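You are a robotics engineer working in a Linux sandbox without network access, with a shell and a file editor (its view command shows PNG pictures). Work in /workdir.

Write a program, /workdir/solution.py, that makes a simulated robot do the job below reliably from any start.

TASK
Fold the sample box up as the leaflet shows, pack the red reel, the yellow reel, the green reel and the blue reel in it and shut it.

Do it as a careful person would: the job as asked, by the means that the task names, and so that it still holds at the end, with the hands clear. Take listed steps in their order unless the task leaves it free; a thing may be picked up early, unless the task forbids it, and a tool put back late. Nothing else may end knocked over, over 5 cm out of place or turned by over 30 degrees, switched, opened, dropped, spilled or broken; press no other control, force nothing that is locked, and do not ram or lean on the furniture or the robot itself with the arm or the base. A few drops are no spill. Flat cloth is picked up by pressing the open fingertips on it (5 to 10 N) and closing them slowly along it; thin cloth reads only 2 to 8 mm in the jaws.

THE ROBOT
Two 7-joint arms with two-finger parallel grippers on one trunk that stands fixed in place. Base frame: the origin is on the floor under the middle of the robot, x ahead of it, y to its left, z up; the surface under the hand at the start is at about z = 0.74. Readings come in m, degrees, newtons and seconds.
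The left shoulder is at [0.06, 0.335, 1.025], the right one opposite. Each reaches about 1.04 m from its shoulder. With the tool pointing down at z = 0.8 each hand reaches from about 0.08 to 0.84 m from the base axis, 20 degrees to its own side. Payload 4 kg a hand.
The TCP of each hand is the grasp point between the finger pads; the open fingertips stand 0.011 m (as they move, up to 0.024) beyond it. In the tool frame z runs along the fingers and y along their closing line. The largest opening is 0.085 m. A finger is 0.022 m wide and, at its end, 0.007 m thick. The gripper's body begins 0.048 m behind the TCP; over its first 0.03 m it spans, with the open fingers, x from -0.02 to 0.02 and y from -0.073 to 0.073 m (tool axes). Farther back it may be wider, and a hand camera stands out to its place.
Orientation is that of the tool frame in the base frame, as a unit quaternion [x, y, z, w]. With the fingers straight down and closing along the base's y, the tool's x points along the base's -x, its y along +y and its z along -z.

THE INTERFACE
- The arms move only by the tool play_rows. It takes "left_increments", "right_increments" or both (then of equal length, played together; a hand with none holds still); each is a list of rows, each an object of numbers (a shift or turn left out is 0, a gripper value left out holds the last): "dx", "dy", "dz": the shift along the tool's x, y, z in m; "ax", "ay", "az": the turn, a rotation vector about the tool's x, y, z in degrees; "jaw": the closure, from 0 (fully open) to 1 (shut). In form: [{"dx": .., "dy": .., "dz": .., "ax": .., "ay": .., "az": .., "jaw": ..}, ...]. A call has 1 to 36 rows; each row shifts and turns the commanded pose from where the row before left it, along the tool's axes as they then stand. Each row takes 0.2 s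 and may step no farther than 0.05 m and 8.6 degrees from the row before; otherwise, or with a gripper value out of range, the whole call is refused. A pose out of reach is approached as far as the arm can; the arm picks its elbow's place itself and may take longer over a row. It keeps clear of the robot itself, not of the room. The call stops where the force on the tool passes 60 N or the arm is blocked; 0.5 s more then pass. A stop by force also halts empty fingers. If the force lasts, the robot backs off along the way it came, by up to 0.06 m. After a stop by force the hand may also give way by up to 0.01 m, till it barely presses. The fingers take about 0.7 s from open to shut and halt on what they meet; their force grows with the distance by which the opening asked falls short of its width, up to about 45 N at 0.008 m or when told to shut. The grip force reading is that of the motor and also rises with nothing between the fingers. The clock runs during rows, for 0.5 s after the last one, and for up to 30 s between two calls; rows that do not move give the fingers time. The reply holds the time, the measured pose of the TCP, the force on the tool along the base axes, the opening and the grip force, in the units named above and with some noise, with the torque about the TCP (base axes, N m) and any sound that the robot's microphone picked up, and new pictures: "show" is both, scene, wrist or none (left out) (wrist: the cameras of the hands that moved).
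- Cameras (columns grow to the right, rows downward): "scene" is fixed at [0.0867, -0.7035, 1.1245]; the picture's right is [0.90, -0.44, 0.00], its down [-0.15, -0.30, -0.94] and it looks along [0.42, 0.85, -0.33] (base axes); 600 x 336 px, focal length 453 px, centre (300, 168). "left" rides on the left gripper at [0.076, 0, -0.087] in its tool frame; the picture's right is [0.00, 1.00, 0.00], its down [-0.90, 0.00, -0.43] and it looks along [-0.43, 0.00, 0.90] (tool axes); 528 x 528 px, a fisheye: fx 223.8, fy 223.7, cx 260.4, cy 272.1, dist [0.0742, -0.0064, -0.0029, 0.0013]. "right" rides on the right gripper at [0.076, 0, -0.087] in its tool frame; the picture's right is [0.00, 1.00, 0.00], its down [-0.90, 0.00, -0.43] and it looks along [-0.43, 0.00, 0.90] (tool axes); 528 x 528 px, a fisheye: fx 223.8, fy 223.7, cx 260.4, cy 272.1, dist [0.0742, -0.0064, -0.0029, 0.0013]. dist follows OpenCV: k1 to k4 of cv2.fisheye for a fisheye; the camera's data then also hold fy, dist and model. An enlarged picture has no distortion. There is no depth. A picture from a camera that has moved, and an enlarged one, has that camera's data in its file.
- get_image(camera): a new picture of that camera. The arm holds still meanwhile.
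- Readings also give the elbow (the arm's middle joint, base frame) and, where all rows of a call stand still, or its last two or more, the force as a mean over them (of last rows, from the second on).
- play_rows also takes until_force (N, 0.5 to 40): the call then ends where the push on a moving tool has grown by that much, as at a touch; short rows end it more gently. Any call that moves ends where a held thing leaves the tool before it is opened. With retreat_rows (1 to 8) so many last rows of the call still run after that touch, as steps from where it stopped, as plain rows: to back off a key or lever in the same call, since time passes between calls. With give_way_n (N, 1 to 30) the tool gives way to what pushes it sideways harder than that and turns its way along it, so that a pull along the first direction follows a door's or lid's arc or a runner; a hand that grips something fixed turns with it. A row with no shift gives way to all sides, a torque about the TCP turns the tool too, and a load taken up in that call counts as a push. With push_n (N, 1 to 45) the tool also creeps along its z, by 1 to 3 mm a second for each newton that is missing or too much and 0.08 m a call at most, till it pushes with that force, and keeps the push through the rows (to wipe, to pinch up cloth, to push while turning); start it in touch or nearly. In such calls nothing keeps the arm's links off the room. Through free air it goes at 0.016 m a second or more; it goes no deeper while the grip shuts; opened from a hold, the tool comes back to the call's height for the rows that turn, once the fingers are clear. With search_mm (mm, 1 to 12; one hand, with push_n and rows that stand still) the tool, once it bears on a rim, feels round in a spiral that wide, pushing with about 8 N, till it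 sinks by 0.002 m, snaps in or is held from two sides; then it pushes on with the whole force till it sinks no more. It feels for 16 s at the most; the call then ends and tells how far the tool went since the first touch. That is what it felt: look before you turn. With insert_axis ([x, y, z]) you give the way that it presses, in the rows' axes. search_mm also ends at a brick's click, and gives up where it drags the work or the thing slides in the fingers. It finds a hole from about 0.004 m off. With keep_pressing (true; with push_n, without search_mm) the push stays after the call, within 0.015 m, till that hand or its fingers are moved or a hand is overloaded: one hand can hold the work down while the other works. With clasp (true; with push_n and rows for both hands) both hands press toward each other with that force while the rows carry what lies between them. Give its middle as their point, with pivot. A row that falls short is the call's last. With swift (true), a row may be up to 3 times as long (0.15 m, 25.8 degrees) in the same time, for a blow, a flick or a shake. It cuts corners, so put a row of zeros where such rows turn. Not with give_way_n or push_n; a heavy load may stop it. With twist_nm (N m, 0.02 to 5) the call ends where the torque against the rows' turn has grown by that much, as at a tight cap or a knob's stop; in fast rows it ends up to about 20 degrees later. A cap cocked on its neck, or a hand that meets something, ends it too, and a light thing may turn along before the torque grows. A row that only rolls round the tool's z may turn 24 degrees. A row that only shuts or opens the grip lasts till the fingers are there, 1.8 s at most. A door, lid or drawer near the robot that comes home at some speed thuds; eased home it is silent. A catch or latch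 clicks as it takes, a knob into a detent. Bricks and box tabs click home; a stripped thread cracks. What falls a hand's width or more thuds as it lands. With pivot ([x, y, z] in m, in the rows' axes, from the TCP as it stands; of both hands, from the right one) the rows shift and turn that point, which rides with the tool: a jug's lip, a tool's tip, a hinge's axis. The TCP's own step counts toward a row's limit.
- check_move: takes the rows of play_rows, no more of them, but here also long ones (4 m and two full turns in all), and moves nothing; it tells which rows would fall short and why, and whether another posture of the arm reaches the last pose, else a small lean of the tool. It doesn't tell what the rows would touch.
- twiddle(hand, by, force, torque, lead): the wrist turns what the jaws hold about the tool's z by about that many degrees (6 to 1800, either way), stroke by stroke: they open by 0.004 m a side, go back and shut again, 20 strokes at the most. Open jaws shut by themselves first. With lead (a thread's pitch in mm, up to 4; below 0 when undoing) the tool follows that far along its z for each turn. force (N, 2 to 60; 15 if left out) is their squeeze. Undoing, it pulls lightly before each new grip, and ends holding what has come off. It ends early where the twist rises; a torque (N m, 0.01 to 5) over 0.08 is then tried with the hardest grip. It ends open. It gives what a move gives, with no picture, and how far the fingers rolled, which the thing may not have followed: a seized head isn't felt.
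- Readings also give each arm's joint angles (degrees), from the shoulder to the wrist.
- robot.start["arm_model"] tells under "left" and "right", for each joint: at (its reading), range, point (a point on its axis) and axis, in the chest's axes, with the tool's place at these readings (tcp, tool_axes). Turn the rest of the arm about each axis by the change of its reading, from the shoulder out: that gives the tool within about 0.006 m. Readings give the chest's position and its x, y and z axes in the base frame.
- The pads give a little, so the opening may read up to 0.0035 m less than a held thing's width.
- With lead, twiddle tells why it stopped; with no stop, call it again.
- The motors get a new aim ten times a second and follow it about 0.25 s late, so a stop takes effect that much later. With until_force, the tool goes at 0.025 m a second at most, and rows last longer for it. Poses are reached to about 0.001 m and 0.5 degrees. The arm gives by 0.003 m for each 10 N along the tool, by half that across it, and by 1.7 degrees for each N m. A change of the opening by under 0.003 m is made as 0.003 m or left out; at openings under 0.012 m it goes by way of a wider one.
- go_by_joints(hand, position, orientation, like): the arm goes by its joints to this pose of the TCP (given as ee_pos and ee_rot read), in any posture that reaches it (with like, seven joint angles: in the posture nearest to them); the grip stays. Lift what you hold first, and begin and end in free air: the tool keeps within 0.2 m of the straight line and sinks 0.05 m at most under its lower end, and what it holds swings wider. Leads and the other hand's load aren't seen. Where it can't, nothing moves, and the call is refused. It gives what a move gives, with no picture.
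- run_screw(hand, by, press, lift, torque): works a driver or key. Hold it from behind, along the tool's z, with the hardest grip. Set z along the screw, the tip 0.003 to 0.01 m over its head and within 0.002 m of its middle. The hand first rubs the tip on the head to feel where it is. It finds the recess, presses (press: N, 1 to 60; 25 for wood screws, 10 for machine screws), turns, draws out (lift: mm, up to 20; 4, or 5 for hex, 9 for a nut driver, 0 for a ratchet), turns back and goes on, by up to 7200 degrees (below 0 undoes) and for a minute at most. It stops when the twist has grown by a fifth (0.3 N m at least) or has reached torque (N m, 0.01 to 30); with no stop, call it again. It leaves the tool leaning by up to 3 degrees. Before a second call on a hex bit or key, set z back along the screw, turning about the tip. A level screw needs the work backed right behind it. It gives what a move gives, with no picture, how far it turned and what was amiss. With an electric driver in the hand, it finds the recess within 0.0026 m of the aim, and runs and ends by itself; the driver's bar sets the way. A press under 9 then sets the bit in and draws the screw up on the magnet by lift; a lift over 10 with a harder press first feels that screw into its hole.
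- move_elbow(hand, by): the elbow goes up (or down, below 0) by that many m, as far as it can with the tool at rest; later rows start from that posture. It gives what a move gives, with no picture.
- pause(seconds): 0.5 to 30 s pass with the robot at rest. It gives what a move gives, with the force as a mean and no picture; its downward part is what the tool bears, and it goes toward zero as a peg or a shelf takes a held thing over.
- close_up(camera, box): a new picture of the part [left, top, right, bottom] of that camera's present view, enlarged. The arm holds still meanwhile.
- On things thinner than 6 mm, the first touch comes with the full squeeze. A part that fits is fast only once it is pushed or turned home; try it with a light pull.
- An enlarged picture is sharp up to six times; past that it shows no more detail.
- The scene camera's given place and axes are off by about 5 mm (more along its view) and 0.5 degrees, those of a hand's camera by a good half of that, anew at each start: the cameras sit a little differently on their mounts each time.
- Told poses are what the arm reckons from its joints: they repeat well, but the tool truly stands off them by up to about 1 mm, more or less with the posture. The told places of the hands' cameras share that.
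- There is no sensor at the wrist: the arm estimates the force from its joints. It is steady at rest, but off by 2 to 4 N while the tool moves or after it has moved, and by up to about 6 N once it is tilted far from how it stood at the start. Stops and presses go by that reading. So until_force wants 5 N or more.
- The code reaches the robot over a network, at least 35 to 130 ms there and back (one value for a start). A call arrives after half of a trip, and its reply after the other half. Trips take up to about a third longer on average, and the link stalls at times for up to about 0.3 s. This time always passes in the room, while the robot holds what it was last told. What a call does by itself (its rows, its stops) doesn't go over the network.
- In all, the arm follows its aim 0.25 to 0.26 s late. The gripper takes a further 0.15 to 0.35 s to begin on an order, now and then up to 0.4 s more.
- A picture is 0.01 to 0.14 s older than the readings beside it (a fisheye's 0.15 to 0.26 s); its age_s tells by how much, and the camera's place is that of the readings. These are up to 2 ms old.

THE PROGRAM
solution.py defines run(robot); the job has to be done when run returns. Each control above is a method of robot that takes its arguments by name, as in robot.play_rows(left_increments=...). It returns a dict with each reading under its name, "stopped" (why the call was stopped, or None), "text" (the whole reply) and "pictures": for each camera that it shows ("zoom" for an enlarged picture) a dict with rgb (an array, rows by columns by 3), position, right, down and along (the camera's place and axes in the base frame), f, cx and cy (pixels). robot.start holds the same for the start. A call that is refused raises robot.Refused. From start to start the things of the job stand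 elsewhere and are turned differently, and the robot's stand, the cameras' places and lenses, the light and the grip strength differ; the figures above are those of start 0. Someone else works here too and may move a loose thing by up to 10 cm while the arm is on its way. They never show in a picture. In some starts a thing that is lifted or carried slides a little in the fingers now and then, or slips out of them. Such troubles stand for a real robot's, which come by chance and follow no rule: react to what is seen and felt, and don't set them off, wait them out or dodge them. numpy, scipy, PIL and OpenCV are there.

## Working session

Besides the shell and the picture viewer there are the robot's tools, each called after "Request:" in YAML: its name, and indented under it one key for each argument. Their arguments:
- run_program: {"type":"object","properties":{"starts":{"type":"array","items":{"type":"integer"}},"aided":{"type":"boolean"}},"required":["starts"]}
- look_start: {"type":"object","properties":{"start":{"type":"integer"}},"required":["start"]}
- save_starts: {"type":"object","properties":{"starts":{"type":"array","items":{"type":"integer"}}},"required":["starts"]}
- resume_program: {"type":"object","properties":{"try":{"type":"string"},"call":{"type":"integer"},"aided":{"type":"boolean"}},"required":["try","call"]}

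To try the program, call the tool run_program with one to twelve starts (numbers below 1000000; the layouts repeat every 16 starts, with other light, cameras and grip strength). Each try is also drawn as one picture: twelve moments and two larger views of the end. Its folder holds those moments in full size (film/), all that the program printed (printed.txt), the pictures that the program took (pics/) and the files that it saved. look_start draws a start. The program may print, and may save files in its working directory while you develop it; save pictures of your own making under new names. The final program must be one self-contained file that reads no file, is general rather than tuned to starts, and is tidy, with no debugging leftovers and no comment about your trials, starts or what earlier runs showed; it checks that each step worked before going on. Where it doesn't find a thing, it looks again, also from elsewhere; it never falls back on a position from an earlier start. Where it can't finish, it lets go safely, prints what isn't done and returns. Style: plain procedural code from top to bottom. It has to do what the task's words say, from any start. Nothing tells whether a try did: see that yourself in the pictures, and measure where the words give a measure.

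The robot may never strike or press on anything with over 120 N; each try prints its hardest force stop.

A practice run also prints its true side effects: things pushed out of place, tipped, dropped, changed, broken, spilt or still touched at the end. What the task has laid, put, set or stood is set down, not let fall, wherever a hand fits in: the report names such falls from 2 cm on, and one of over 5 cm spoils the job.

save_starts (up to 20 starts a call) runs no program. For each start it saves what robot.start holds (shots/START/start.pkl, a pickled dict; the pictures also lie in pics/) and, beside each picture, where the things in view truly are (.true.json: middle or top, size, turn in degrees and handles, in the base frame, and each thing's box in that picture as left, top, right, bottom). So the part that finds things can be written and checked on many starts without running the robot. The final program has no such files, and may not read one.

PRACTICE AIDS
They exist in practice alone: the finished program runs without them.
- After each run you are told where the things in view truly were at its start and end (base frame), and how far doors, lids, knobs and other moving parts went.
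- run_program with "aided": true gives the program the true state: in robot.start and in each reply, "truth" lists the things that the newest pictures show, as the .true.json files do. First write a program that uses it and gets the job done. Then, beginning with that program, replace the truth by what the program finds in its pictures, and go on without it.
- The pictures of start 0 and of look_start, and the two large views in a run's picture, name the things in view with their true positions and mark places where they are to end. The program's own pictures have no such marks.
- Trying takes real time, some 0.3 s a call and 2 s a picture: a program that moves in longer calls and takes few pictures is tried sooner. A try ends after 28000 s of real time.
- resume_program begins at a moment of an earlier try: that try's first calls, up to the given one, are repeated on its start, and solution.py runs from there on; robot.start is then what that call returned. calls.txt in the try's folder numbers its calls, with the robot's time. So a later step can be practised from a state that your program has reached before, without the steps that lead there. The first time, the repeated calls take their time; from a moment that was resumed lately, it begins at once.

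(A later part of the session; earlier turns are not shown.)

```bash
cd /workdir && ls && cat mk2 && wc -l src/*.py && cat src/a_head.py src/b_move.py
```

```text
dev
e1.py
lg
mk
mk2
mont.py
pics
runs
shots
solution.py
src
src_bak_065
start0
t1.py
t2.py
t3.py
t4.py
t5.py
ta.py
tb.py
tc.py
te.py
tk.py
tl.py
tm.py
tp.py
tr.py
tr2.py
tr3.py
ts.py
tv1.py
tv3.py
tw.py
tw2.py
tx.py
v1.png
#!/usr/bin/env python
"""mk2 final | mk2 dev [until=STEP] [from=RUN:STEP] [extra=FILE]"""
import sys,glob,ast,re
src=''.join(open(f).read() for f in sorted(glob.glob('/workdir/src/[a-y]_*.py')))
o=dict(a.split('=') for a in sys.argv[2:])
if sys.argv[1]=='final':
    src=''.join(l for l in src.splitlines(True) if not l.rstrip().endswith('#DEV'))
else:
    src+=open('/workdir/src/z_dev.py').read()+'UNTIL=%r\n'%o.get('until')
    if 'from' in o:
        run,step=o['from'].split(':'); d=glob.glob('/workdir/runs/%s*'%run)[0]
        src+='RESUME=(%r,%r)\n'%(step,open(d+'/state_%s.pkl'%step,'rb').read())
        t=float(re.search(r'== %s t=(\d+)'%step,open(d+'/log.txt').read()).group(1))
        c=[l.split() for l in open(d+'/calls.txt') if l.split()[0].isdigit()]
        print(d,'resume at call',[x for x in c if abs(float(x[1])-t)<=0.7])
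    else: src+='RESUME=None\n'
    if 'extra' in o: src+=open(o['extra']).read()
ast.parse(src); open('/workdir/solution.py','w').write(src)
  126 src/a_head.py
  247 src/b_move.py
  279 src/c_see.py
  753 src/d_job.py
   61 src/z_dev.py
 1466 total
"""Fold the sample box as the leaflet shows, pack the four reels in it and shut it.

Lengths are in mm and angles in degrees. The box frame has its origin on the table under the middle
of the box's floor, with u across the blank away from the robot, v toward the lid and z up. A
direction in that frame is an angle from u. A hand's pose is (TCP, axes, opening) in the base frame.
"""
from types import SimpleNamespace

import cv2
import numpy as np
from scipy import ndimage
from scipy.optimize import least_squares
from scipy.spatial.transform import Rotation

HANDS = ("left", "right")
UP = np.array([0.0, 0.0, 1.0])
DOWN = np.diag([-1.0, 1.0, -1.0])
OPEN = 85
TIP = 11            # half the width of a fingertip
UPPER_ARM, FOREARM = 421, 314
WRIST = 310         # from the TCP back to the wrist
REACH = 690         # from the shoulder to the wrist, with some bend left in the elbow
CRAMPED = 260       # the same, with the elbow nearly shut
APART = 280         # between two hands that turn or pass each other
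LANE = 185          # from the middle of the box to where a hand passes it
TABLE = 740
CELL = 5            # of the map of the table
CARD = 3
TABLE_TINT, CARD_TINT = (0, -0.06), (0.21, -0.33)   # logarithms of red and of blue over green
REEL_RADIUS, REEL_HEIGHT = 27, 22
ROUND_REEL, ON_REEL = 68, 40   # openings that pass and that squeeze a reel
REEL_HUES = {"red": 0, "yellow": 45, "green": 145, "blue": 218}
REEL_SPOTS = {"red": (32, 33), "yellow": (-32, 33), "green": (32, -31), "blue": (-32, -31)}
SIDES = {"far": 1, "near": -1}
ENDS = {"front": -1, "back": 1}


def both_halves(half):
    return half + [(-u, v) for u, v in half[::-1]]


# The flat blank. For each panel: what it hangs on, a point of its crease, the direction from the
# crease to its free edge, and its outline.
PANELS = {
    "floor": (None, (0, 0), 0, both_halves([(86.5, -91.5), (86.5, 91.5)])),
    "front wall": ("floor", (0, -91.5), 270, both_halves([(88, -91.5), (88, -139.7)])),
    "wall top": ("front wall", (0, -139.7), 270, both_halves([(84.5, -139.7), (84.5, -146.5)])),
    "inner wall": ("wall top", (0, -146.5), 270,
                   both_halves([(84, -146.5), (80.5, -192.5), (66, -192.5), (65, -195.5), (33, -195.5), (32, -192.5)])),
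    "back wall": ("floor", (0, 91.5), 90, both_halves([(88, 91.5), (88, 139.7)])),
    "lid": ("back wall", (0, 139.7), 90, both_halves([(83.5, 139.7), (83.5, 312.6)])),
    "flap": ("lid", (0, 312.6), 90, both_halves([(77.5, 312.6), (65.5, 352.5)])),
}
for _side, _sign in SIDES.items():
    for _name, _parent, _crease, _outward, _outline in (
            ("side", "floor", (86.5, 0), 90 - 90 * _sign, [(86.5, -88.3), (134, -88.3), (134, 88.3), (86.5, 88.3)]),
            ("front ear", _side + " side", (110, -88.3), 270,
             [(89.5, -88.3), (89.5, -148), (122, -148), (132.3, -128.5), (132.3, -88.3)]),
            ("back ear", _side + " side", (110, 88.3), 90,
             [(89.5, 88.3), (89.5, 143), (122.5, 143), (132.3, 122), (132.3, 88.3)]),
            ("wing", "lid", (82, 226), 90 - 90 * _sign,
             [(82, 145.5), (91.5, 148), (101.7, 156.7), (112, 170.5), (122, 189), (122, 291), (82, 305.5)])):
        PANELS[f"{_side} {_name}"] = (_parent, (_sign * _crease[0], _crease[1]), _outward,
                                      [(_sign * u, v) for u, v in _outline])

S = SimpleNamespace()


class Setback(Exception):
    """A step went wrong; it may be tried again."""


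class Unfinished(Exception):
    """The job can't be finished."""


# ---------------------------------------------------------------- geometry

def unit(angle):
    return np.array([np.cos(np.radians(angle)), np.sin(np.radians(angle))])


def flat(angle):
    return np.append(unit(angle), 0)


def bearing(vector):
    return np.degrees(np.arctan2(vector[1], vector[0]))


def rot(axis, angle):
    return Rotation.from_rotvec(np.asarray(axis, float) * angle, degrees=True).as_matrix()


def to_base(points, box=None):
    x, y, z, yaw = S.box if box is None else box
    return np.asarray(points, float) @ rot(UP, yaw).T + [x, y, z]


def to_box(points):
    return (np.asarray(points, float) - S.box[:3]) @ rot(UP, S.box[3])


def folded(name, points, angles):
    """Where points of a flat panel are, in the box frame, with the creases at these angles."""
    points = np.asarray(points, float)
    while name != "floor":
        parent, crease, outward, _ = PANELS[name]
        pivot = np.append(crease, CARD / 2)
        points = (points - pivot) @ rot(flat(outward - 90), angles[name]).T + pivot
        name = parent
    return points


def rim(name, spacing):
    """Points all round a flat panel, and the outward normal at each."""
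    corners = np.array(PANELS[name][3], float)
    following = np.roll(corners, -1, axis=0)
    sense = np.sign(np.sum(corners[:, 0] * following[:, 1] - corners[:, 1] * following[:, 0]))
    points, normals = [], []
    for a, b in zip(corners, following):
        length = np.linalg.norm(b - a)
        count = int(np.ceil(length / spacing))
        points += [[*(a + (b - a) * (i + 0.5) / count), 0] for i in range(count)]
        normals += [np.array([b[1] - a[1], a[0] - b[0], 0]) * sense / length] * count
    return np.array(points), np.array(normals)


# ---------------------------------------------------------------- moving

def other(hand):
    return "right" if hand == "left" else "left"


def finger_length(width):
    """How far the fingertips stand beyond the TCP at this opening."""
    return np.interp(width, [0, 17, 34, 51, 68, 85], [24, 24.3, 23.2, 20.5, 16.7, 11])


def leaned(start, lean, toward):
    """The pose turned about its fingertips, so that the wrist leans toward a direction."""
    tcp, axes, width = start
    turned = rot(flat(S.box[3] + toward + 90), lean) @ axes
    return tcp + (axes - turned)[:, 2] * finger_length(width), turned, width


def pose(u, v, z, yaw, lean=0, toward=0, width=0):
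    """Fingertips at a place in the box frame, pointing down but for a lean. The camera trails the yaw's direction."""
    return leaned((to_base([u, v, z + finger_length(width)]), rot(UP, S.box[3] + yaw) @ DOWN, width), lean, toward)


def stroke(crease, outward, yaw, places, width=0):
    """Poses that put the fingertips' inner lower edge at (beyond the crease, height[, inward lean])."""
    poses = []
    for beyond, z, *lean in places:
        c, s = unit(sum(lean))
        u, v = crease + unit(outward) * (beyond + TIP * c)
        poses.append(pose(u, v, z + TIP * s, yaw, sum(lean), outward + 180, width))
    return poses


def shifted(start, by, width=None):
    return start[0] + by, start[1], start[2] if width is None else width


def measured(hand):
    return (np.array(S.reply[hand + "_ee_pos"]) * 1000, Rotation.from_quat(S.reply[hand + "_ee_rot"]).as_matrix(),
            S.reply[hand + "_gripper_width"] * 1000)


def fingertips(hand):
    tcp, axes, width = measured(hand)
    return to_box(tcp + axes[:, 2] * finger_length(width))


def force(hand):
    return np.array(S.reply[hand + "_force"])


def to_wrist(hand, goal):
    return goal[0] - goal[1][:, 2] * WRIST - S.shoulders[hand]


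def stretch(hand, goal):
    """The distance from the shoulder to the wrist in this pose."""
    return np.linalg.norm(to_wrist(hand, goal))


def posture(hand, goal, swing):
    """The joint angles for a pose, with the elbow swung outward from straight up by an angle."""
    mirror, across = (1 if hand == "left" else -1), flat(90)
    line = to_wrist(hand, goal)
    span = min(np.linalg.norm(line), UPPER_ARM + FOREARM - 1)
    bend = np.degrees(np.arccos((span ** 2 - UPPER_ARM ** 2 - FOREARM ** 2) / (2 * UPPER_ARM * FOREARM)))
    rise = bearing([UPPER_ARM, 0] + FOREARM * unit(bend))
    upper = (rot(UP, bearing(line)) @ rot(across, bearing([line[2], np.hypot(*line[:2])]))
             @ rot(UP, -mirror * swing) @ rot(across, -rise))
    wrist = (upper @ rot(across, bend)).T @ goal[1] @ rot(UP, 180)
    shoulder, wrist = Rotation.from_matrix([upper, wrist]).as_euler("ZYZ", degrees=True)
    return np.concatenate([shoulder, [bend], wrist]) * [-mirror, 1, mirror, 1, mirror, 1, mirror]


def best_swing(hand, poses):
    """The elbow's swing that keeps the wrist bent and off its stop in these poses.

    A moderate outward swing is preferred: it keeps the elbow off the trunk and the other arm.
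    """
    def merit(swing):
        joints = np.array([posture(hand, goal, swing) for goal in poses])
        roll = np.unwrap(joints[:, 6], period=360)
        return min(joints[:, 5].min() - 10, 170 - np.abs(roll).max(), 22) - 0.2 * abs(swing - 30)

    return max(range(-10, 61, 5), key=merit)


def turn_between(first, second):
    return Rotation.from_matrix(first[1].T @ second[1]).as_rotvec(degrees=True)


def fill_in(paths, step):
    """Poses of the hands, one set a row, from where they are aimed through their paths."""
    trail, last = [], S.aim
    for goals in zip(*paths.values()):
        goals = dict(zip(paths, goals))
        count = max(max(np.linalg.norm(goal[0] - last[hand][0]) / step,
                        np.linalg.norm(turn_between(last[hand], goal)) / 8) for hand, goal in goals.items())
        for share in np.linspace(0, 1, max(int(np.ceil(count - 1e-6)), 1) + 1)[1:]:
            trail.append({hand: (last[hand][0] + (goal[0] - last[hand][0]) * share,
                                 last[hand][1] @ rot(turn_between(last[hand], goal), share), goal[2])
                          for hand, goal in goals.items()})
        last = goals
    return trail


def row(first, second):
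    change = np.append(first[1].T @ (second[0] - first[0]) / 1000, turn_between(first, second))
    return {**dict(zip(("dx", "dy", "dz", "ax", "ay", "az"), map(float, change))), "jaw": float(1 - second[2] / OPEN)}


def move(step=40, carrying=False, touch=None, **paths):
    """Move the named hands through their lists of poses, together. With a touch (N), go slowly and end at one."""
    trail = fill_in(paths, step)
    while trail:
        part = [S.aim] + trail[:36]
        rows = {hand + "_increments": [row(a[hand], b[hand]) for a, b in zip(part, part[1:])] for hand in paths}
        S.reply = S.robot.play_rows(**rows, **({"until_force": touch} if touch else {}))
        note(S.reply)  #DEV
        text, stopped = S.reply["text"], S.reply["stopped"]
        short = [hand for hand in paths if hand + " hand out of reach" in text]
        for hand in HANDS:
            goal = part[-1].get(hand, S.aim[hand])
            rebased = hand in short or (stopped and hand in paths)
            S.aim = {**S.aim, hand: (*measured(hand)[:2], goal[2]) if rebased else goal}
        if not stopped:
            if any(np.linalg.norm(S.aim[hand][0] - part[-1][hand][0]) > 10 for hand in short):
                raise Setback("a hand fell short of its aim")
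            trail = trail[36:]
        elif touch:
            return
        elif carrying or "left the tool" not in text:
            raise Setback(stopped)
        else:
            trail = fill_in({hand: [poses[hand] for poses in trail[int(text.split("stopped in row")[1].split()[0]) - 1:]]
                             for hand in paths}, step)


def try_move(**options):
    """A move that may fall short."""
    try:
        move(**options)
    except Setback as trouble:
        print("a move fell short:", trouble)


def wait(seconds):
    S.reply = S.robot.pause(seconds=seconds)


def take_posture(hand, goal, swing):
    """Turn the hand where it is into the pose, and set its elbow."""
    joints = posture(hand, goal, swing)
    astray = np.linalg.norm(measured(hand)[0] - S.aim[hand][0]) > 2.5
    log("   astray", hand, np.round(measured(hand)[0] - S.aim[hand][0], 1)) if astray else None  #DEV
    if astray:
        S.aim = {**S.aim, hand: (*measured(hand)[:2], S.aim[hand][2])}
    elif np.abs(joints - S.reply[hand + "_joint angles"]).max() < 12:
        return
    try:
        S.reply = S.robot.go_by_joints(hand=hand, position=list(goal[0] / 1000), like=list(joints),
                                       orientation=list(Rotation.from_matrix(goal[1]).as_quat()))
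    except S.robot.Refused as refusal:
        print("the arm keeps its posture:", refusal)
        log("   REFUSED", refusal)  #DEV
        return
    note(S.reply)  #DEV
    log("   posture", hand, swing, np.round(joints), S.reply[hand + "_joint angles"]) if np.abs(joints - S.reply[hand + "_joint angles"]).max() > 10 else None  #DEV
    S.aim = {**S.aim, hand: (*measured(hand)[:2], S.aim[hand][2]) if S.reply["stopped"] else (*goal[:2], S.aim[hand][2])}
    if S.reply["stopped"]:
        raise Setback(S.reply["stopped"])


def within_reach(hand, tcp):
    """The place, or one nearer to the shoulder, that an upright hand can get to."""
    line = to_wrist(hand, (tcp, DOWN))
    level = np.hypot(*line[:2])
    return tcp - line * [1, 1, 0] / level * max(level - np.sqrt((REACH + 20) ** 2 - line[2] ** 2), 0)


def upright(hand, height):
    """The hand's pose with its fingertips raised to a height and pointing straight down."""
    tcp, axes, width = S.aim[hand]
    u, v, z = to_box(tcp + axes[:, 2] * finger_length(width))
    yaw = bearing([axes[1, 1] - axes[0, 0], -axes[1, 0] - axes[0, 1]])
    tcp, axes, width = pose(u, v, max(z, height), yaw - S.box[3], width=width)
    return within_reach(hand, tcp), axes, width


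def swung(hand, start, tcp):
    """An upright pose brought to another place, turning with the arm so that the wrist need not."""
    turn = bearing(tcp - S.shoulders[hand]) - bearing(start[0] - S.shoulders[hand])
    return within_reach(hand, tcp), rot(UP, turn) @ start[1], start[2]


def travel(height=100, work=None, **goals):
    """Bring the hands over (u, v) with a yaw and an opening, in postures that suit the poses of their work.

    A yaw of None leaves the wrist as it is. The hands turn, or swap sides, well apart.
    """
    let_up()
    starts = {hand: upright(hand, height) for hand in HANDS}
    paths = {hand: [shifted(S.aim[hand], UP * max(height - 30 - fingertips(hand)[2], 0)), starts[hand]]
             for hand in HANDS}
    ends, swings, turning = {}, {}, False
    for hand, (u, v, yaw, width) in goals.items():
        ends[hand] = pose(u, v, height, yaw or 0, width=width)
        ends[hand] = shifted(swung(hand, starts[hand] if yaw is None else ends[hand], ends[hand][0]), 0, width)
        swings[hand] = best_swing(hand, [ends[hand]] + (work or {}).get(hand, []))
        turning |= abs(posture(hand, ends[hand], swings[hand])[6] - S.reply[hand + "_joint angles"][6]) > 50
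    gaps = np.linspace(starts["left"][0] - starts["right"][0], ends["left"][0] - ends["right"][0], 21)
    distances = np.linalg.norm(gaps[:, :2], axis=1)
    if turning or distances.min() < min(distances[0], distances[-1], 220) - 20:
        spread = max(np.sqrt(max(APART ** 2 - gaps[10, 0] ** 2, 0)) - gaps[10, 1], 0) / 2 * flat(90)
        places = {hand: (starts[hand][0] + ends[hand][0]) / 2 + sign * spread for hand, sign in zip(HANDS, (1, -1))}
        move(**{hand: paths[hand] + [swung(hand, starts[hand], places[hand])] for hand in HANDS})
        for hand in HANDS:
            take_posture(hand, swung(hand, ends[hand], places[hand]), swings[hand])
        paths = {hand: [] for hand in HANDS}
    move(**{hand: paths[hand] + [ends[hand]] * 2 for hand in HANDS})
    for hand in HANDS:
        take_posture(hand, ends[hand], swings[hand])


def press(hand, u, v, yaw, lean, toward, newtons, level=CARD, width=OPEN):
    """Press the open fingertips on the box with a force, to hold it while the other hand works."""
    over = [pose(u, v, level + z, yaw, lean, toward, width) for z in (65, 25, 25)]
    move(step=20, **{hand: over})
    unloaded = force(hand)
    S.pressing[hand] = shifted(over[-1], -18 * UP)
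    move(step=5, **{hand: [shifted(over[-1], -15 * UP), shifted(over[-1], -31 * UP)]})
    for _ in range(6):
        load = force(hand) - unloaded
        if abs(load[2] - newtons) < 2.5:
            break
        move(step=5, **{hand: [shifted(S.aim[hand], (load - newtons * UP) / [3, 3, 2.6])]})
    say("press", hand)  #DEV
    if abs(load[2] - newtons) > 8 or abs(fingertips(hand)[2] - level) > 7:
        raise Setback("the holding hand did not come to rest on the box")


def let_up():
    """Take a holding hand's load off the box."""
    for hand in list(S.pressing):
        move(step=10, **{hand: [S.pressing.pop(hand)]})
```

```bash
cd /workdir && cat src/c_see.py
```

```text
# ---------------------------------------------------------------- seeing

def colour_gains(rgb):
    """Gains that undo a camera's colour cast, from the two commonest tints in its picture: table and card."""
    soft = cv2.GaussianBlur(rgb.astype(np.float32), (0, 0), 1.5) + 1
    lit = soft[soft[..., 1] > 0.6 * np.percentile(soft[..., 1], 85)]
    counts, edges, _ = np.histogram2d(*np.log(lit[:, ::2] / lit[:, 1:2]).T, bins=160, range=[[-0.8, 0.8]] * 2)
    counts = np.sqrt(cv2.GaussianBlur(counts, (0, 0), 1.5))
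    pairs = counts + np.roll(counts, np.round(100 * np.subtract(TABLE_TINT, CARD_TINT)).astype(int), (0, 1))
    red, blue = np.exp(TABLE_TINT - edges[list(np.unravel_index(pairs.argmax(), pairs.shape))] - 0.005)
    return np.float32([red, 1, blue])


def as_view(hand, picture):
    """A hand camera's picture with its warmth: about 0 on the grey table and 0.17 on the brown card."""
    rgb = picture["rgb"] * S.gains[hand]
    soft = cv2.GaussianBlur(rgb, (0, 0), 1.0)
    light = soft.mean(axis=2)
    return SimpleNamespace(
        hand=hand, lens=picture, rgb=rgb, soft=soft, light=light, bright=np.percentile(light[light > 15], 75),
        warmth=(soft[..., 0] - soft[..., 2]) / (soft.sum(axis=2) + 1),
        position=np.array(picture["position"]) * 1000,
        axes=np.array([picture["right"], picture["down"], picture["along"]]).T)


def snap(hand):
    reply = S.robot.get_image(camera=hand)
    note_truth(reply)  #DEV
    return as_view(hand, reply["pictures"][hand])


def project(view, points, mount=None):
    """Pixels of base-frame points. The mount is the camera's shift and turn from where it is told to be."""
    mount = S.mounts[view.hand] if mount is None else mount
    x, y, z = np.moveaxis(((points - view.position) @ view.axes - mount[:3]) @ rot(mount[3:], 1), -1, 0)
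    radius = np.hypot(x, y) + 1e-9
    angle = np.minimum(np.arctan2(radius, z), 1.5)
    bent = angle * np.polyval([*view.lens["dist"][::-1], 1], angle ** 2) / radius
    return np.stack([view.lens["cx"] + view.lens["f"] * bent * x, view.lens["cy"] + view.lens["fy"] * bent * y], -1)


def sample(image, pixels):
    return ndimage.map_coordinates(image, [pixels[..., 1], pixels[..., 0]], order=1)


def in_sight(view, pixels):
    return np.hypot(pixels[..., 0] - view.lens["cx"], pixels[..., 1] - view.lens["cy"]) < 240


def table_grid(centre, half, step):
    """Points of a level square round the centre, with x along the columns and y along the rows."""
    offsets = np.arange(-half, half + 1, step)
    return centre + np.stack([*np.meshgrid(offsets, offsets), np.zeros((len(offsets),) * 2)], -1)


def silhouette(view):
    """Points of the box's outline in this view (box frame), with the outward direction in the picture."""
    eye = to_box(view.position)
    cover = np.zeros(view.light.shape, np.uint8)
    points, beyond = [], []
    for name in PANELS:
        edge, normal = rim(name, 6)
        low, high, out = (folded(name, edge + shift, S.angles) for shift in (0, UP * CARD, normal))
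        for face in (low, high):
            cv2.fillPoly(cover, [np.round(project(view, to_base(face))).astype(np.int32)], 1)
        seen_face = high if (eye - low[0]) @ (high[0] - low[0]) > 0 else low
        cut_shows = np.sum((eye - low) * (out - low), axis=1) > 0
        points.append(np.where(cut_shows[:, None], (low + high) / 2, seen_face))
        beyond.append(np.stack([out - low, np.cross(out - low, high - low) / CARD], 1))
    points, beyond = np.concatenate(points), np.concatenate(beyond)
    pixels = project(view, to_base(points))
    out, along = (project(view, to_base(points + beyond[:, i])) - pixels for i in (0, 1))
    normals = along[:, ::-1] * [1, -1] / (np.linalg.norm(along, axis=1, keepdims=True) + 1e-9)
    spread = np.sum(normals * out, axis=1)
    normals *= np.sign(spread)[:, None]
    keep = in_sight(view, pixels) & (np.abs(spread) > 0.15)
    for distance in (4, 8):
        keep &= sample(cover, np.round(pixels + normals * distance)) == 0
    return points[keep], pixels[keep], normals[keep]


def card_edges(view, window):
    """Match the outline with steps from card to table within the window (pixels).

    Gives the matched points, where they are seen, their normals, and how many points were in plain view.
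    """
    points, pixels, normals = silhouette(view)
    offsets = np.arange(-window - 5, window + 5.1, 0.5)
    line = pixels[:, None] + normals[:, None] * offsets[:, None]
    warmth, light, brown = (sample(image, line) for image in
                            (view.warmth, view.light, view.soft[..., 0] - view.soft[..., 2]))
    inner, outer = warmth[:, 4:-16], warmth[:, 16:-4]
    plausible = (inner - outer > 0.07) & (inner > 0.1) & (inner < 0.3) & (np.abs(outer) < 0.1)
    plausible &= (light[:, 16:-4] > 0.4 * light[:, 4:-16]) & (light[:, 4:-16] > 25)
    step = np.where(plausible, brown[:, 7:-13] - brown[:, 13:-7], 0)
    rows, best = np.arange(len(points)), step.argmax(axis=1)
    profile = brown[rows[:, None], best[:, None] + np.arange(21)]
    inside, outside = profile[:, 3:5].mean(axis=1), profile[:, -5:-3].mean(axis=1)
    share = np.clip((profile[:, 5:16] - outside[:, None]) / np.maximum(inside - outside, 1)[:, None], 0, 1)
    shift = offsets[best + 5] - 0.25 + 0.5 * share.sum(axis=1)
    found = step[rows, best] > 5
    plain = light.min(axis=1) > 0.45 * view.bright
    return points[found], (pixels + normals * shift[:, None])[found], normals[found], np.sum(plain | found)


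def fit_box(views, windows, calibrate=False):
    """Move the model onto the edges in the views. Gives the share of the outline that then fits.

    While calibrating, the cameras' mounts are fitted too.
    """
    guess = np.concatenate([S.box, S.mounts["left"], S.mounts["right"]])
    doubt = np.array([30, 30, 1, 10] + [2.5, 2.5, 3.5, 0.3, 0.3, 0.3] * 2)
    free = np.array([0, 1, 3, *range(4, 16 if calibrate else 4)])
    change = np.zeros(len(free))

    def unpack(change):
        values = guess.copy()
        values[free] += change
        return values[:4], {"left": values[4:10], "right": values[10:]}

    def misfits(change):
        box, mounts = unpack(change)
        parts = []
        for view, (points, seen, normals, _) in zip(views, matches):
            off = np.sum((project(view, to_base(points, box), mounts[view.hand]) - seen) * normals, axis=1)
            parts.append(off / (0.5 + 0.03 * points[:, 2]))
        return np.concatenate(parts)

    def cost(change):
        off = misfits(change)
        return np.append(np.sign(off) * np.sqrt(np.log1p((off / softness) ** 2)) * softness, change / doubt[free])

    for window in windows:
        matches, softness = [card_edges(view, window) for view in views], window / 2
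        change = least_squares(cost, change, diff_step=None, x_scale=doubt[free], max_nfev=25).x
        S.box, S.mounts = unpack(change)
    fitting = np.sum(np.abs(misfits(change)) < 3)
    S.last_fit = (fitting, sum(match[3] for match in matches), np.median(np.abs(misfits(change))) if fitting else 9)  #DEV
    return fitting / max(sum(match[3] for match in matches), 40)


def search_box(views, distance, turn):
    """Put the model where its shape best matches the brown of the views, within a distance and a turn."""
    step, size = 4, 100
    maps = []
    for view in views:
        pixels = project(view, table_grid(S.box[:3], (size + distance // step) * step, step))
        brown = np.interp(sample(view.warmth, pixels), [0.05, 0.14, 0.26, 0.34], [-1, 1, 1, 0])
        maps.append((brown * in_sight(view, pixels) * (sample(view.light, pixels) > 30)).astype(np.float32))
    faces = [folded(name, rim(name, 20)[0], S.angles) for name in PANELS]
    best = (-np.inf, S.box)
    for yaw in S.box[3] + np.arange(-turn, turn + 1, 2):
        score = 0
        for view, brown in zip(views, maps):
            eye = view.position - S.box[:3]
            shape = np.zeros((2 * size + 1,) * 2, np.float32)
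            for face in faces:
                face = face @ rot(UP, yaw).T
                shadow = eye + (face - eye) * eye[2] / np.maximum(eye[2] - face[:, 2:], 30)
                cv2.fillPoly(shape, [np.round(shadow[:, :2] / step + size).astype(np.int32)], 1)
            score = score + cv2.matchTemplate(brown, shape - cv2.blur(shape, (15, 15)), cv2.TM_CCORR)
        row, column = np.unravel_index(score.argmax(), score.shape)
        if score.max() > best[0]:
            shift = (np.array([column, row]) - distance // step) * step
            best = (score.max(), np.array([*(S.box[:2] + shift), S.box[2], yaw]))
    S.box = best[1]


def locate_box(views):
    """Follow the box in the views, and search for it unless it fits well where it was. Tells whether it was found."""
    before = S.box
    share = fit_box(views, (6, 3))
    if share < 0.9:
        followed, S.box = S.box, before
        search_box(views, 160, 40)
        searched = fit_box(views, (12, 6, 3))
        share, S.box = (searched, S.box) if searched > share + 0.05 else (share, followed)
    if share < 0.5:
        S.box = before
    return share >= 0.5


def crease_angle(view, name, candidates):
    """The angle of a crease at which the free edges that it carries lie on the sharpest lines of the view."""
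    edges = {}
    for panel in ("far wing", "near wing", "flap") if name in ("back wall", "lid") else (name,):
        _, crease, outward, _ = PANELS[panel]
        edge, _ = rim(panel, 2)
        edges[panel] = edge[(edge[:, :2] - crease) @ unit(outward) > 15] + UP * CARD / 2
    level = np.log(cv2.GaussianBlur(view.rgb.mean(axis=2), (0, 0), 0.7) + 10)
    sharpness = np.minimum(np.hypot(*np.gradient(level)) + 2.5 * np.hypot(*np.gradient(view.warmth)), 0.14)
    sharpness = cv2.GaussianBlur(sharpness * (view.warmth > 0.05), (0, 0), 1.0)

    def score(angle):
        points = np.concatenate([folded(panel, edge, {**S.angles, name: angle}) for panel, edge in edges.items()])
        return sample(sharpness, project(view, to_base(points))).mean()

    return float(max(candidates, key=score))


def choose_shape(view, shapes):
    """Of these sets of crease angles, take the one whose outline the view bears out best."""
    def merit(shape):
        S.angles.update(shape)
        points, seen, _, plain = card_edges(view, 3)
        off = np.linalg.norm(project(view, to_base(points)) - seen, axis=1)
        return np.sum(2 / (1 + (off / 2) ** 2)) - plain

    S.angles.update(max(shapes, key=merit))


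def reel_match(points, below, height):
    """How well a patch has the shape of a reel, as seen from a height over the point below. Gives its middle too."""
    away = points.mean(axis=0) - below
    axes, slant = rot(UP, bearing(away)), np.linalg.norm(away) / height
    along, across, _ = ((points - below) @ axes).T
    excess = np.ptp(along) - 2 * REEL_RADIUS
    misfit = np.hypot(np.ptp(across) - 2 * REEL_RADIUS, max(-excess, excess - REEL_HEIGHT * slant, 0))
    middle = below + axes @ [along.max() - REEL_RADIUS, across.min() + np.ptp(across) / 2, 0]
    return np.exp(-(misfit / 14) ** 2), slant, middle


def find_reels(views):
    """The middle of the top of each reel that the views show, by colour. A reel has a hole, and a label on one face."""
    reels, scores = {}, dict.fromkeys(REEL_HUES, 0.2)
    for view in views:
        below = np.append(view.position[:2], TABLE + REEL_HEIGHT + CARD / 2)
        grid = table_grid(below, 540, 1.5)
        pixels = project(view, grid).astype(np.float32)
        top = cv2.remap(view.rgb / 255, pixels[..., 0], pixels[..., 1], cv2.INTER_LINEAR)
        hues, saturation, value = cv2.split(cv2.cvtColor(top, cv2.COLOR_RGB2HSV))
        smooth = cv2.GaussianBlur(value, (0, 0), 1.6)
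        for colour, hue in REEL_HUES.items():
            pure, light = {"yellow": (0.58, 0.9), "red": (0.4, 0.4)}.get(colour, (0.3, 0.4))
            mask = (np.abs((hues - hue + 180) % 360 - 180) < 16) & in_sight(view, pixels)
            mask &= (saturation > pure) & (value > light * view.bright / 255)
            mask = cv2.morphologyEx(mask.astype(np.uint8), cv2.MORPH_OPEN, np.ones((3, 3), np.uint8))
            for contour in cv2.findContours(mask, cv2.RETR_EXTERNAL, cv2.CHAIN_APPROX_NONE)[0]:
                if len(contour) < 65:
                    continue
                patch = cv2.fillConvexPoly(np.zeros_like(mask), cv2.convexHull(contour), 1) > 0
                match, slant, middle = reel_match(grid[patch], below, view.position[2] - below[2])
                near = np.linalg.norm(grid - middle, axis=2) < 16
                if match < 0.4 or not near.any():
                    continue
                hole = grid[near][smooth[near].argmin()]
                ring = np.abs(np.linalg.norm(grid - hole, axis=2) - 11) < 1
                depth = 1 - smooth[near].min() / np.percentile(smooth[ring], 10)
                label = np.mean((saturation[patch] < 0.25) & (value[patch] > 0.9 * np.median(value[patch])))
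                score = match + min(label * 10, 0.5) - 0.3 * slant
                print("     reel", colour, view.hand, np.round(to_box(middle)), np.round([match, label, depth, slant, score], 2)) if VERBOSE else None  #DEV
                if score > scores[colour] and depth > 0.27:
                    scores[colour], reels[colour] = score, hole
    return reels


def map_table(view, reels):
    """Mark on the map where the view shows bare table (smooth patches of its grey) or one of these reels."""
    level = np.log(cv2.GaussianBlur(view.rgb, (0, 0), 1.5) + 5)
    red = level[..., 0] - level[..., 1]
    smooth = (np.hypot(*np.gradient(level[..., 1])) < 0.025) & (np.abs(red) < 0.07) & (view.light > 0.4 * view.bright)
    patches, count = ndimage.label(smooth)
    grey = np.abs(ndimage.mean(red, patches, range(count + 1))) < 0.028
    pixels = project(view, S.cells)
    S.bare = S.bare | in_sight(view, pixels) & (sample((smooth & grey[patches]) * 1.0, pixels) > 0.5)
    for reel in reels.values():
        behind = view.position + (reel - view.position) * (view.position[2] - TABLE) / (view.position[2] - reel[2])
        for middle in (reel, behind):
            S.bare |= np.linalg.norm((S.cells - middle)[..., :2], axis=2) < REEL_RADIUS + 8


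def room_on_table():
    """How far each cell of the map is from whatever else stands on the table, or is unseen; below 0 within that."""
    u, v, _ = np.moveaxis(to_box(S.cells), -1, 0)
    taken = ~S.bare & ((np.abs(u) > 150) | (v < -140) | (v > 370))
    taken = ndimage.binary_opening(taken, np.ones((4, 4)))
    return (ndimage.distance_transform_edt(~taken) - ndimage.distance_transform_edt(taken)) * CELL
```

```bash
cd /workdir && sed -n 1,380p src/d_job.py
```

```text
# ---------------------------------------------------------------- finding the box

def safe_height():
    """How high the fingertips must be to pass over the box as it stands."""
    return max(100, 40 + max(folded(name, rim(name, 50)[0], S.angles)[:, 2].max() for name in PANELS))


def overview(yaws):
    """Views of both hands from high over the box, at each of these yaws."""
    views = []
    for yaw in yaws:
        travel(max(safe_height(), 170), left=(30, 200, yaw, OPEN), right=(30, -80, yaw, OPEN))
        views += [snap(hand) for hand in HANDS]
    return views


def survey(attempt):
    """Find the flat blank and the reels, and how the cameras sit on their mounts."""
    S.mounts = {hand: np.zeros(6) for hand in HANDS}
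    pictures = {hand: S.robot.get_image(camera=hand)["pictures"][hand] for hand in HANDS}
    S.gains = {hand: colour_gains(pictures[hand]["rgb"]) for hand in HANDS}
    search_box([as_view(hand, pictures[hand]) for hand in HANDS], 280, 60 + 30 * attempt)
    views = overview((0, 180))
    search_box(views, 160, 20)
    S.surveyed = fit_box(views, (12, 6, 3), calibrate=True) > 0.7
    S.reels = find_reels(views)
    dump("survey", views)  #DEV
    say_fit("survey")  #DEV
    say_reels(S.reels)  #DEV


def look(*hands):
    """Follow the box with these hands' cameras. Gives how far it was from where it was thought to be."""
    views, before = [snap(hand) for hand in hands], S.box
    dump("look", views)  #DEV
    if not locate_box(views):
        raise Setback("the box was not seen")
    say_fit("look")  #DEV
    return np.linalg.norm(to_box(to_base([[0, 300, 0], [0, -150, 0]], before)) - [[0, 300, 0], [0, -150, 0]], axis=1).max()


def view_from(u, v, yaw=0):
    """The left camera's view from over (u, v)."""
    u, v = [u, v] + 76 * unit(yaw)
    travel(safe_height() + 30, left=(u, v, yaw, OPEN), right=(60, min(v - 280, -200), None, OPEN))
    view = snap("left")
    dump("inspect", [view])  #DEV
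    return view


def inspect(v, names):
    """Look down on the box from over v, and measure the named creases. Gives the least of their angles."""
    view = view_from(0, v)
    for _ in range(2):
        for name in names:
            S.angles[name] = crease_angle(view, name, np.arange(-10, 120, 1.0))
        if not locate_box([view]):
            raise Setback("the box was not seen")
    say_fit("inspect", names)  #DEV
    return min(S.angles[name] for name in names)


def inspect_shape(u, v, yaw, shapes):
    """Look at the box from over (u, v), and tell by its outline which of the shapes it has."""
    view = view_from(u, v, yaw)
    for _ in range(2):
        choose_shape(view, shapes)
        if not locate_box([view]):
            raise Setback("the box was not seen")
    say_fit("shape", shapes[0])  #DEV


# ---------------------------------------------------------------- folding

def clear_of_reels(u, choices):
    """The first v among the choices with room for the fingertips at u, else the roomiest."""
    reels = [to_box(reel)[:2] for reel in S.reels.values()]
    return max(choices, key=lambda v: min([np.hypot(u - reel[0], v - reel[1]) for reel in reels] + [50]))


def take_places(worker, work, grip, yaws, lean, toward, newtons=42, path=None):
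    """One hand holds the box down at the grip; the worker waits over its work, and both check the place."""
    holder = other(worker)
    poses = {worker: path or [pose(*work, 0, yaws[0]), pose(*np.add(work, grip) / 2, 0, yaws[0])],
             holder: [pose(*grip, 0, yaws[1], lean * share, toward, OPEN) for share in (0.5, 1)]}
    travel(safe_height(), poses, **{worker: (*work, yaws[0], 0), holder: (*grip, yaws[1], OPEN)})
    if look(*HANDS) > 25:
        raise Setback("the box has moved")
    press(holder, *grip, yaws[1], lean, toward, newtons)


def crack(hand, crease, outward, length, yaw, bite=16, arc=(12, 24, 36, 48)):
    """Start a flat panel: push against its free edge and lift it by friction till the crease gives."""
    holder, held = other(hand), S.aim[other(hand)]
    against = flat(outward + S.box[3]) * 0.4 * bite

    def push(places, shares):
        move(**{hand: stroke(crease, outward, yaw, places), holder: [shifted(held, against * share) for share in shares]})

    low = -1
    move(**{hand: stroke(crease, outward, yaw, [(length + 5, z) for z in (70, 8, 3, low)])})
    for share in (0.2, 0.6, 1):
        push([(length - bite * share, low)] * 2, [share] * 2)
        say("  bite", hand)  #DEV
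        low -= np.clip(fingertips(hand)[2] + 0.5, 0, 2.5) * (share < 1)
    push([((length - bite) * c, (length - 0.6 * bite) * s + low * (1 - s)) for c, s in map(unit, arc)],
         [unit(angle)[0] for angle in arc])
    say("crack", hand)  #DEV
    push([(length + 5, 0.7 * length * unit(arc[-1])[1])], [0])


def bend(hand, crease, outward, length, yaw, peak, tilt):
    """Push a started panel over to the peak angle and keep it there, so that the crease takes a set.

    The wrist tilts to the robot's right, where the arm would else be in the other's way.
    """
    radius, rise = 0.7 * length, 7 * unit(tilt)[1] * UP

    def push(places):
        move(**{hand: [shifted(leaned(goal, tilt, 270), rise) for goal in stroke(crease, outward, yaw, places)]})

    def on_face(angle):
        c, s = unit(angle)
        return radius * c + CARD / 2 * s, CARD / 2 * (1 - c) + radius * s

    places = [(length + 5, 70)] if fingertips(hand)[2] > 70 else []
    places += [(length + 3, 0.5), (length - 1, 0.3), (length - 5, 0.3)]
    for angle in range(15, 91, 10):
        c, s = unit(angle)
        bite, drop = np.interp(angle, [15, 50, 80], [8, 6, 3]), np.interp(angle, [15, 50, 80], [7, 8, 14])
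        places.append((length * c + 1.5 * s - bite, min(1.5 + length * s - 1.5 * c - drop, radius + 1.5)))
    places += [on_face(angle) for angle in np.linspace(95, peak, 6)]
    push(places + places[-1:])
    aimed = peak
    for _ in range(4):
        *place, z = fingertips(hand) - rise
        beyond = (np.array(place) - crease) @ unit(outward) - TIP
        reached = np.degrees(np.arctan2(z - CARD / 2, beyond) + CARD / 2 / radius)
        log("   reached %.0f aimed %.0f" % (reached, aimed))  #DEV
        if reached > peak - 2.5:
            break
        aimed = min(aimed + peak - reached, peak + 30)
        push([on_face(aimed)] * 5)
    say("bend%d" % peak, hand)  #DEV
    wait(9)
    push([on_face(angle) for angle in np.linspace(aimed, 70, 8)] + [(24, radius + 1.5), (24, 75)])
    say(" rel", hand)  #DEV


def fold_panel(name, hand, crease, yaw, peak):
    """Fold a side, a wing or the flap; it springs back to about 0.6 of the peak."""
    _, _, outward, outline = PANELS[name]
    length = np.max((np.array(outline) - crease) @ unit(outward))
    if S.angles[name] < 20:
        crack(hand, crease, outward, length, yaw)
    bend(hand, crease, outward, length, yaw, peak, 12 if (name, hand) == ("near wing", "right") else 0)
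    S.angles[name] = 0.6 * peak


def take_half(sign, work, grip, worker):
    """Take places for work on the far or near half. The hands swap if the usual one can't reach. Gives the worker."""
    def longest_stretch(worker):
        return max(stretch(worker, pose(*work, 0, 0)), stretch(other(worker), pose(*grip, 0, 0, 10, 90 + 90 * sign)))

    if longest_stretch(worker) > max(REACH, longest_stretch(other(worker))):
        worker = other(worker)
    take_places(worker, work, grip, (90 + 90 * sign, 90 - 90 * sign), 10, 90 + 90 * sign)
    return worker


def pull_nearer():
    """Slide a blank that lies out of reach toward the robot, by its far edge."""
    distance = min(stretch("right", pose(151, -30, 0, 0)) - REACH + 10, 70 - S.pulled)
    if distance < 15:
        return
    v = clear_of_reels(151, (75, 60, 45))
    travel(left=(100, v, 180, OPEN), right=(60, -220, None, OPEN))
    look(*HANDS)
    move(left=stroke((134, v), 0, 180, [(6, 60, 20), (6, 8, 20), (6, 0, 20), (0, 0, 20)], OPEN))
    S.pulled += distance
    move(step=8, left=stroke((134, v), 0, 180, [(-distance, 0, 20), (8 - distance, 3, 20), (8 - distance, 60, 20)], OPEN))
    say("pulled", "left")  #DEV
    S.box = np.append(to_base([-distance, 0, 0]), S.box[3])


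def fold_side(side, peak):
    sign = SIDES[side]
    choices = sorted((0, -18, 18, -35, 35), key=lambda v: max(stretch("right", pose(151 * sign, v, 0, 0)), REACH - 10))
    v = clear_of_reels(151 * sign, choices)
    hand = take_half(sign, (151 * sign, v), (-45 * sign, v), "right" if sign > 0 else "left")
    fold_panel(side + " side", hand, (86.5 * sign, v), 90 + 90 * sign, peak)


def swing_ear(hand, sign, end, peak):
    """Push an ear round its upright crease to the peak angle and keep it there."""
    def on_face(angle, z=14):
        c, s = unit(angle)
        corner = [np.interp(angle, [0, 90], [94, 87.5]), 88.4]
        u, v = corner + 36 * np.array([-s, c]) + np.array([c, s]) * (CARD / 2 + TIP * abs(c) + 9.5 * abs(s))
        return pose(sign * u, ENDS[end] * v, z, 90 + 90 * sign)

    move(**{hand: [on_face(-55, 80), on_face(-55)] + [on_face(angle) for angle in (*np.linspace(-40, peak, 16), peak)]})
    say("ear", hand)  #DEV
    wait(10)
    move(**{hand: [on_face(angle) for angle in np.linspace(peak, 70, 6)] + [on_face(70, 80)]})
    say(" rel", hand)  #DEV


def fold_ear(side, end, peak):
    """Fold an ear in; that leans its side outward, so after the second ear the side is pressed upright again."""
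    sign = SIDES[side]
    usual = "left" if end == "back" else "right"
    hand = take_half(sign, (131 * sign, 102 * ENDS[end]), (-45 * sign, 0), usual)
    swing_ear(hand, sign, end, peak)
    S.angles[f"{side} {end} ear"] = 90
    if min(S.angles[f"{side} {end} ear"] for end in ENDS) > 45:
        crease, outward, yaw = (86.5 * sign, 0), 90 - 90 * sign, 90 + 90 * sign
        move(**{hand: stroke(crease, outward, yaw, [(14, 80), (14, 38), (-1, 38), (-1, 38)])})
        wait(8)
        move(**{hand: stroke(crease, outward, yaw, [(5, 38), (14, 38), (14, 80)])})
        say("upright", hand)  #DEV


def fold_sides(attempt):
    if max(S.angles.values()) < 20:
        pull_nearer()
    for side in SIDES:
        if S.angles[side + " side"] < 84:
            fold_side(side, 151 + attempt)


def sides_are_up():
    return inspect(0, ["far side", "near side"]) >= 84


def fold_ears(attempt):
    for side, end in (("near", "back"), ("far", "back"), ("near", "front"), ("far", "front")):
        if S.angles[f"{side} {end} ear"] < 75:
            fold_ear(side, end, 149 + 4 * attempt)


def ears_are_in():
    return inspect(0, ["far side", "near side"] + [f"{side} {end} ear" for side in SIDES for end in ENDS]) >= 75


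def fold_front_wall(attempt):
    """Raise the front wall, roll its inner wall over the ears and push its tabs home."""
    crease, length = (0, -91.5), 101.5
    take_places("right", (0, -209), (0, 45), (-90, 270), 25, 90, 44)
    crack("right", crease, 270, length, -90, bite=13, arc=(7, 14, 21))
    places = [(length + 4, 0.5), (length - 5, 0.3)]
    places += [((length - 5) * c + 1.5 * s, (length - 3) * s - 7) for c, s in map(unit, range(15, 86, 10))]
    move(right=stroke(crease, 270, -90, places))
    say("up", "right")  #DEV
    places = [(-3.5 - 38 * s + 1.5 * c, 51 + 38 * c + 1.5 * s) for c, s in map(unit, (10, 20, 30, 40, 50, 60, 70, 78))]
    move(right=stroke(crease, 270, -90, places))
    say("roll", "right")  #DEV

    anchor, S.clicks = fingertips("left"), 0

    def inside(*places):
        """Move the right fingertips, while the left hand pulls back what the box has given."""
        given = (fingertips("left") - anchor)[1]
        back = (np.clip(given, -1.5, 1.5) - given) * flat(90 + S.box[3])
        move(right=stroke((0, 0), 90, -90, places), left=[shifted(S.aim["left"], back)] * len(places))
        say("inside L(%.1f %.1f F%.0f %.0f)" % (*(fingertips("left") - anchor)[1:], *(force("left") @ rot(UP, S.box[3]))[1:]), "right")  #DEV
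        S.clicks += S.reply["text"].count("click")

    for angle, radius in ((0, 21), (15, 23), (30, 26), (45, 32), (55, 40)):
        c, s = unit(angle)
        inside((-85 + radius * c - 0.5 * s, 50 - radius * s - 1.5 * c))
    inside((-61, 10), (-61, 3))
    for place in ((-70, 3.3), (-76, 3.5), (-80, 4.5), (-84, 6, -2), (-88, 8.5, -5), (-92, 11, -8)):
        inside(place)
    for further in (0, 2, 4, 6):
        for v, z in ((-95, 13), (-91, 13), (-91, 5)):
            inside((v - further, z, -8))
        inside(*[(-86, 6, -8)] * 4)
        if S.clicks >= 2:
            break
    inside((-82, 6, -8))
    inside((-76, 6), (-70, 8))
    inside((-70, 65), (-99, 65), (-99, 54))
    inside((-99, 48), (-99, 44), (-99, 40), (-99, 37))
    wait(15)
    inside((-99, 46), (-99, 50), (-99, 54), (-99, 80))


def front_wall_is_locked():
    names = ("front wall", "wall top", "inner wall")
    shapes = [(90, 90, 90), (80, 75, 95), (65, 65, 75), (51, 54, 63), (37, 12, 10), (15, 12, 10), (2, 6, 6)]
    inspect_shape(0, 0, 0, [dict(zip(names, shape)) for shape in shapes])
    return S.angles["front wall"] == 90


def pull_lid_in():
    """Slide the tray along its length till the lid is within the reach of both hands and well on the table."""
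    for distance in range(0, 81, 10):
        reached = stretch("right", pose(50, 240 - distance, 0, 0)) < REACH
        reached &= stretch("left", pose(0, 364 - distance, 0, 0)) > CRAMPED
        if reached and to_base([-40, 195 - distance, 0])[0] > S.box[0] - 110:
            break
    if distance == 0:
        return
    travel(left=(0, 240, None, OPEN), right=(0, -50, -90, 0))
    look("right")
    move(right=[pose(0, -55, 70, -90), pose(0, -55, 22, -90), pose(0, -70, 22, -90)])
    move(step=10, right=[pose(0, v - distance, z, -90) for v, z in ((-74, 22), (-64, 22), (-60, 70))])
    S.box = np.append(to_base([0, -distance, 0]), S.box[3])


def fold_wing(side, peak):
    sign = SIDES[side]
    v = clear_of_reels(140 * sign, (205, 220, 235, 250))
    hand = take_half(sign, (140 * sign, v), (-50 * sign, v), "left" if sign > 0 else "right")
    fold_panel(side + " wing", hand, (82 * sign, v), 90 + 90 * sign, peak)


def fold_flap(peak):
    u = np.clip(CRAMPED + 10 - stretch("left", pose(0, 364, 0, 0)), 0, 20)
    take_places("left", (u, 371), (u, 205), (270, 90), 14, 270)
    fold_panel("flap", "left", (u, 312.6), 270, peak)


def fold_lid_parts(attempt):
    """The wings must lean inward to enter the box; the flap must spring outward to hold the lid shut."""
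    if attempt == 0:
        pull_lid_in()
    for side in SIDES:
        if S.angles[side + " wing"] < 90:
            fold_wing(side, 160 + 2 * attempt)
    if S.angles["flap"] < 62:
        fold_flap(127)


def lid_parts_are_up():
    inspect(250, ["far wing", "near wing", "flap"])
    return min(S.angles["far wing"], S.angles["near wing"]) >= 90 and S.angles["flap"] >= 62


def astride_wing(sign, angle, width, back=0):
    """The left hand's pose astride a wing, with the back wall at an angle."""
    axes = rot(flat(S.box[3]), angle) @ rot(flat(S.box[3] + 90), -6 * sign) @ pose(0, 0, 0, 90, 30, 90)[1]
    return to_base(folded("back wall", [79 * sign, 220, 32], {"back wall": angle})) - axes[:, 2] * back, axes, width


def behind_lid(angle, gap=0):
    """The left hand's pose behind the flap's crease, with the back wall at an angle and the lid in line with it."""
    _, v, z = folded("back wall", [0, 312.6, 0], {"back wall": angle})
    return stroke((0, 0), 90, 180, [(v + gap, z - 13)])[0]


def lift_lid(sign):
    """Pinch a wing and lift the lid by it. A push would start the lid's own crease instead of the back wall's."""
    move(left=[astride_wing(sign, 0, 40, back) for back in (70, 30, 0, 0)])
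    move(left=[astride_wing(sign, 0, 0)])
    say("pinch", "left")  #DEV
    if not 1 < measured("left")[2] < 6:
        raise Setback("the wing is not in the fingers")
    move(left=[astride_wing(sign, angle, 0) for angle in (3, 7, 12, 18, 25, 32, 39, 46, 53, 60, 60)])
    say("swing", "left")  #DEV
    wait(10)
    move(left=[astride_wing(sign, angle, 0) for angle in (53, 46, 39, 32)])
    move(left=[astride_wing(sign, 32, 30)] * 4 + [astride_wing(sign, 32, 30, 70)])
    S.angles["back wall"] = 20
    say("open", "left")  #DEV


def fold_back_wall(attempt):
    sign = 1 if stretch("left", astride_wing(1, 60, 0)) < REACH else -1
    grip, yaw = (-35 * sign, 0), 90 - 90 * sign
    if S.angles["back wall"] < 12:
        take_places("left", (79 * sign, 220), grip, (90, yaw), 10, yaw + 180, 35,
                    [astride_wing(sign, angle, 0) for angle in (0, 20, 40, 60)])
        lift_lid(sign)
        if inspect(180, ["back wall"]) < 12:
            raise Setback("the back wall has not started")
    angles = np.linspace(S.angles["back wall"] - 5, 91, 12)
```

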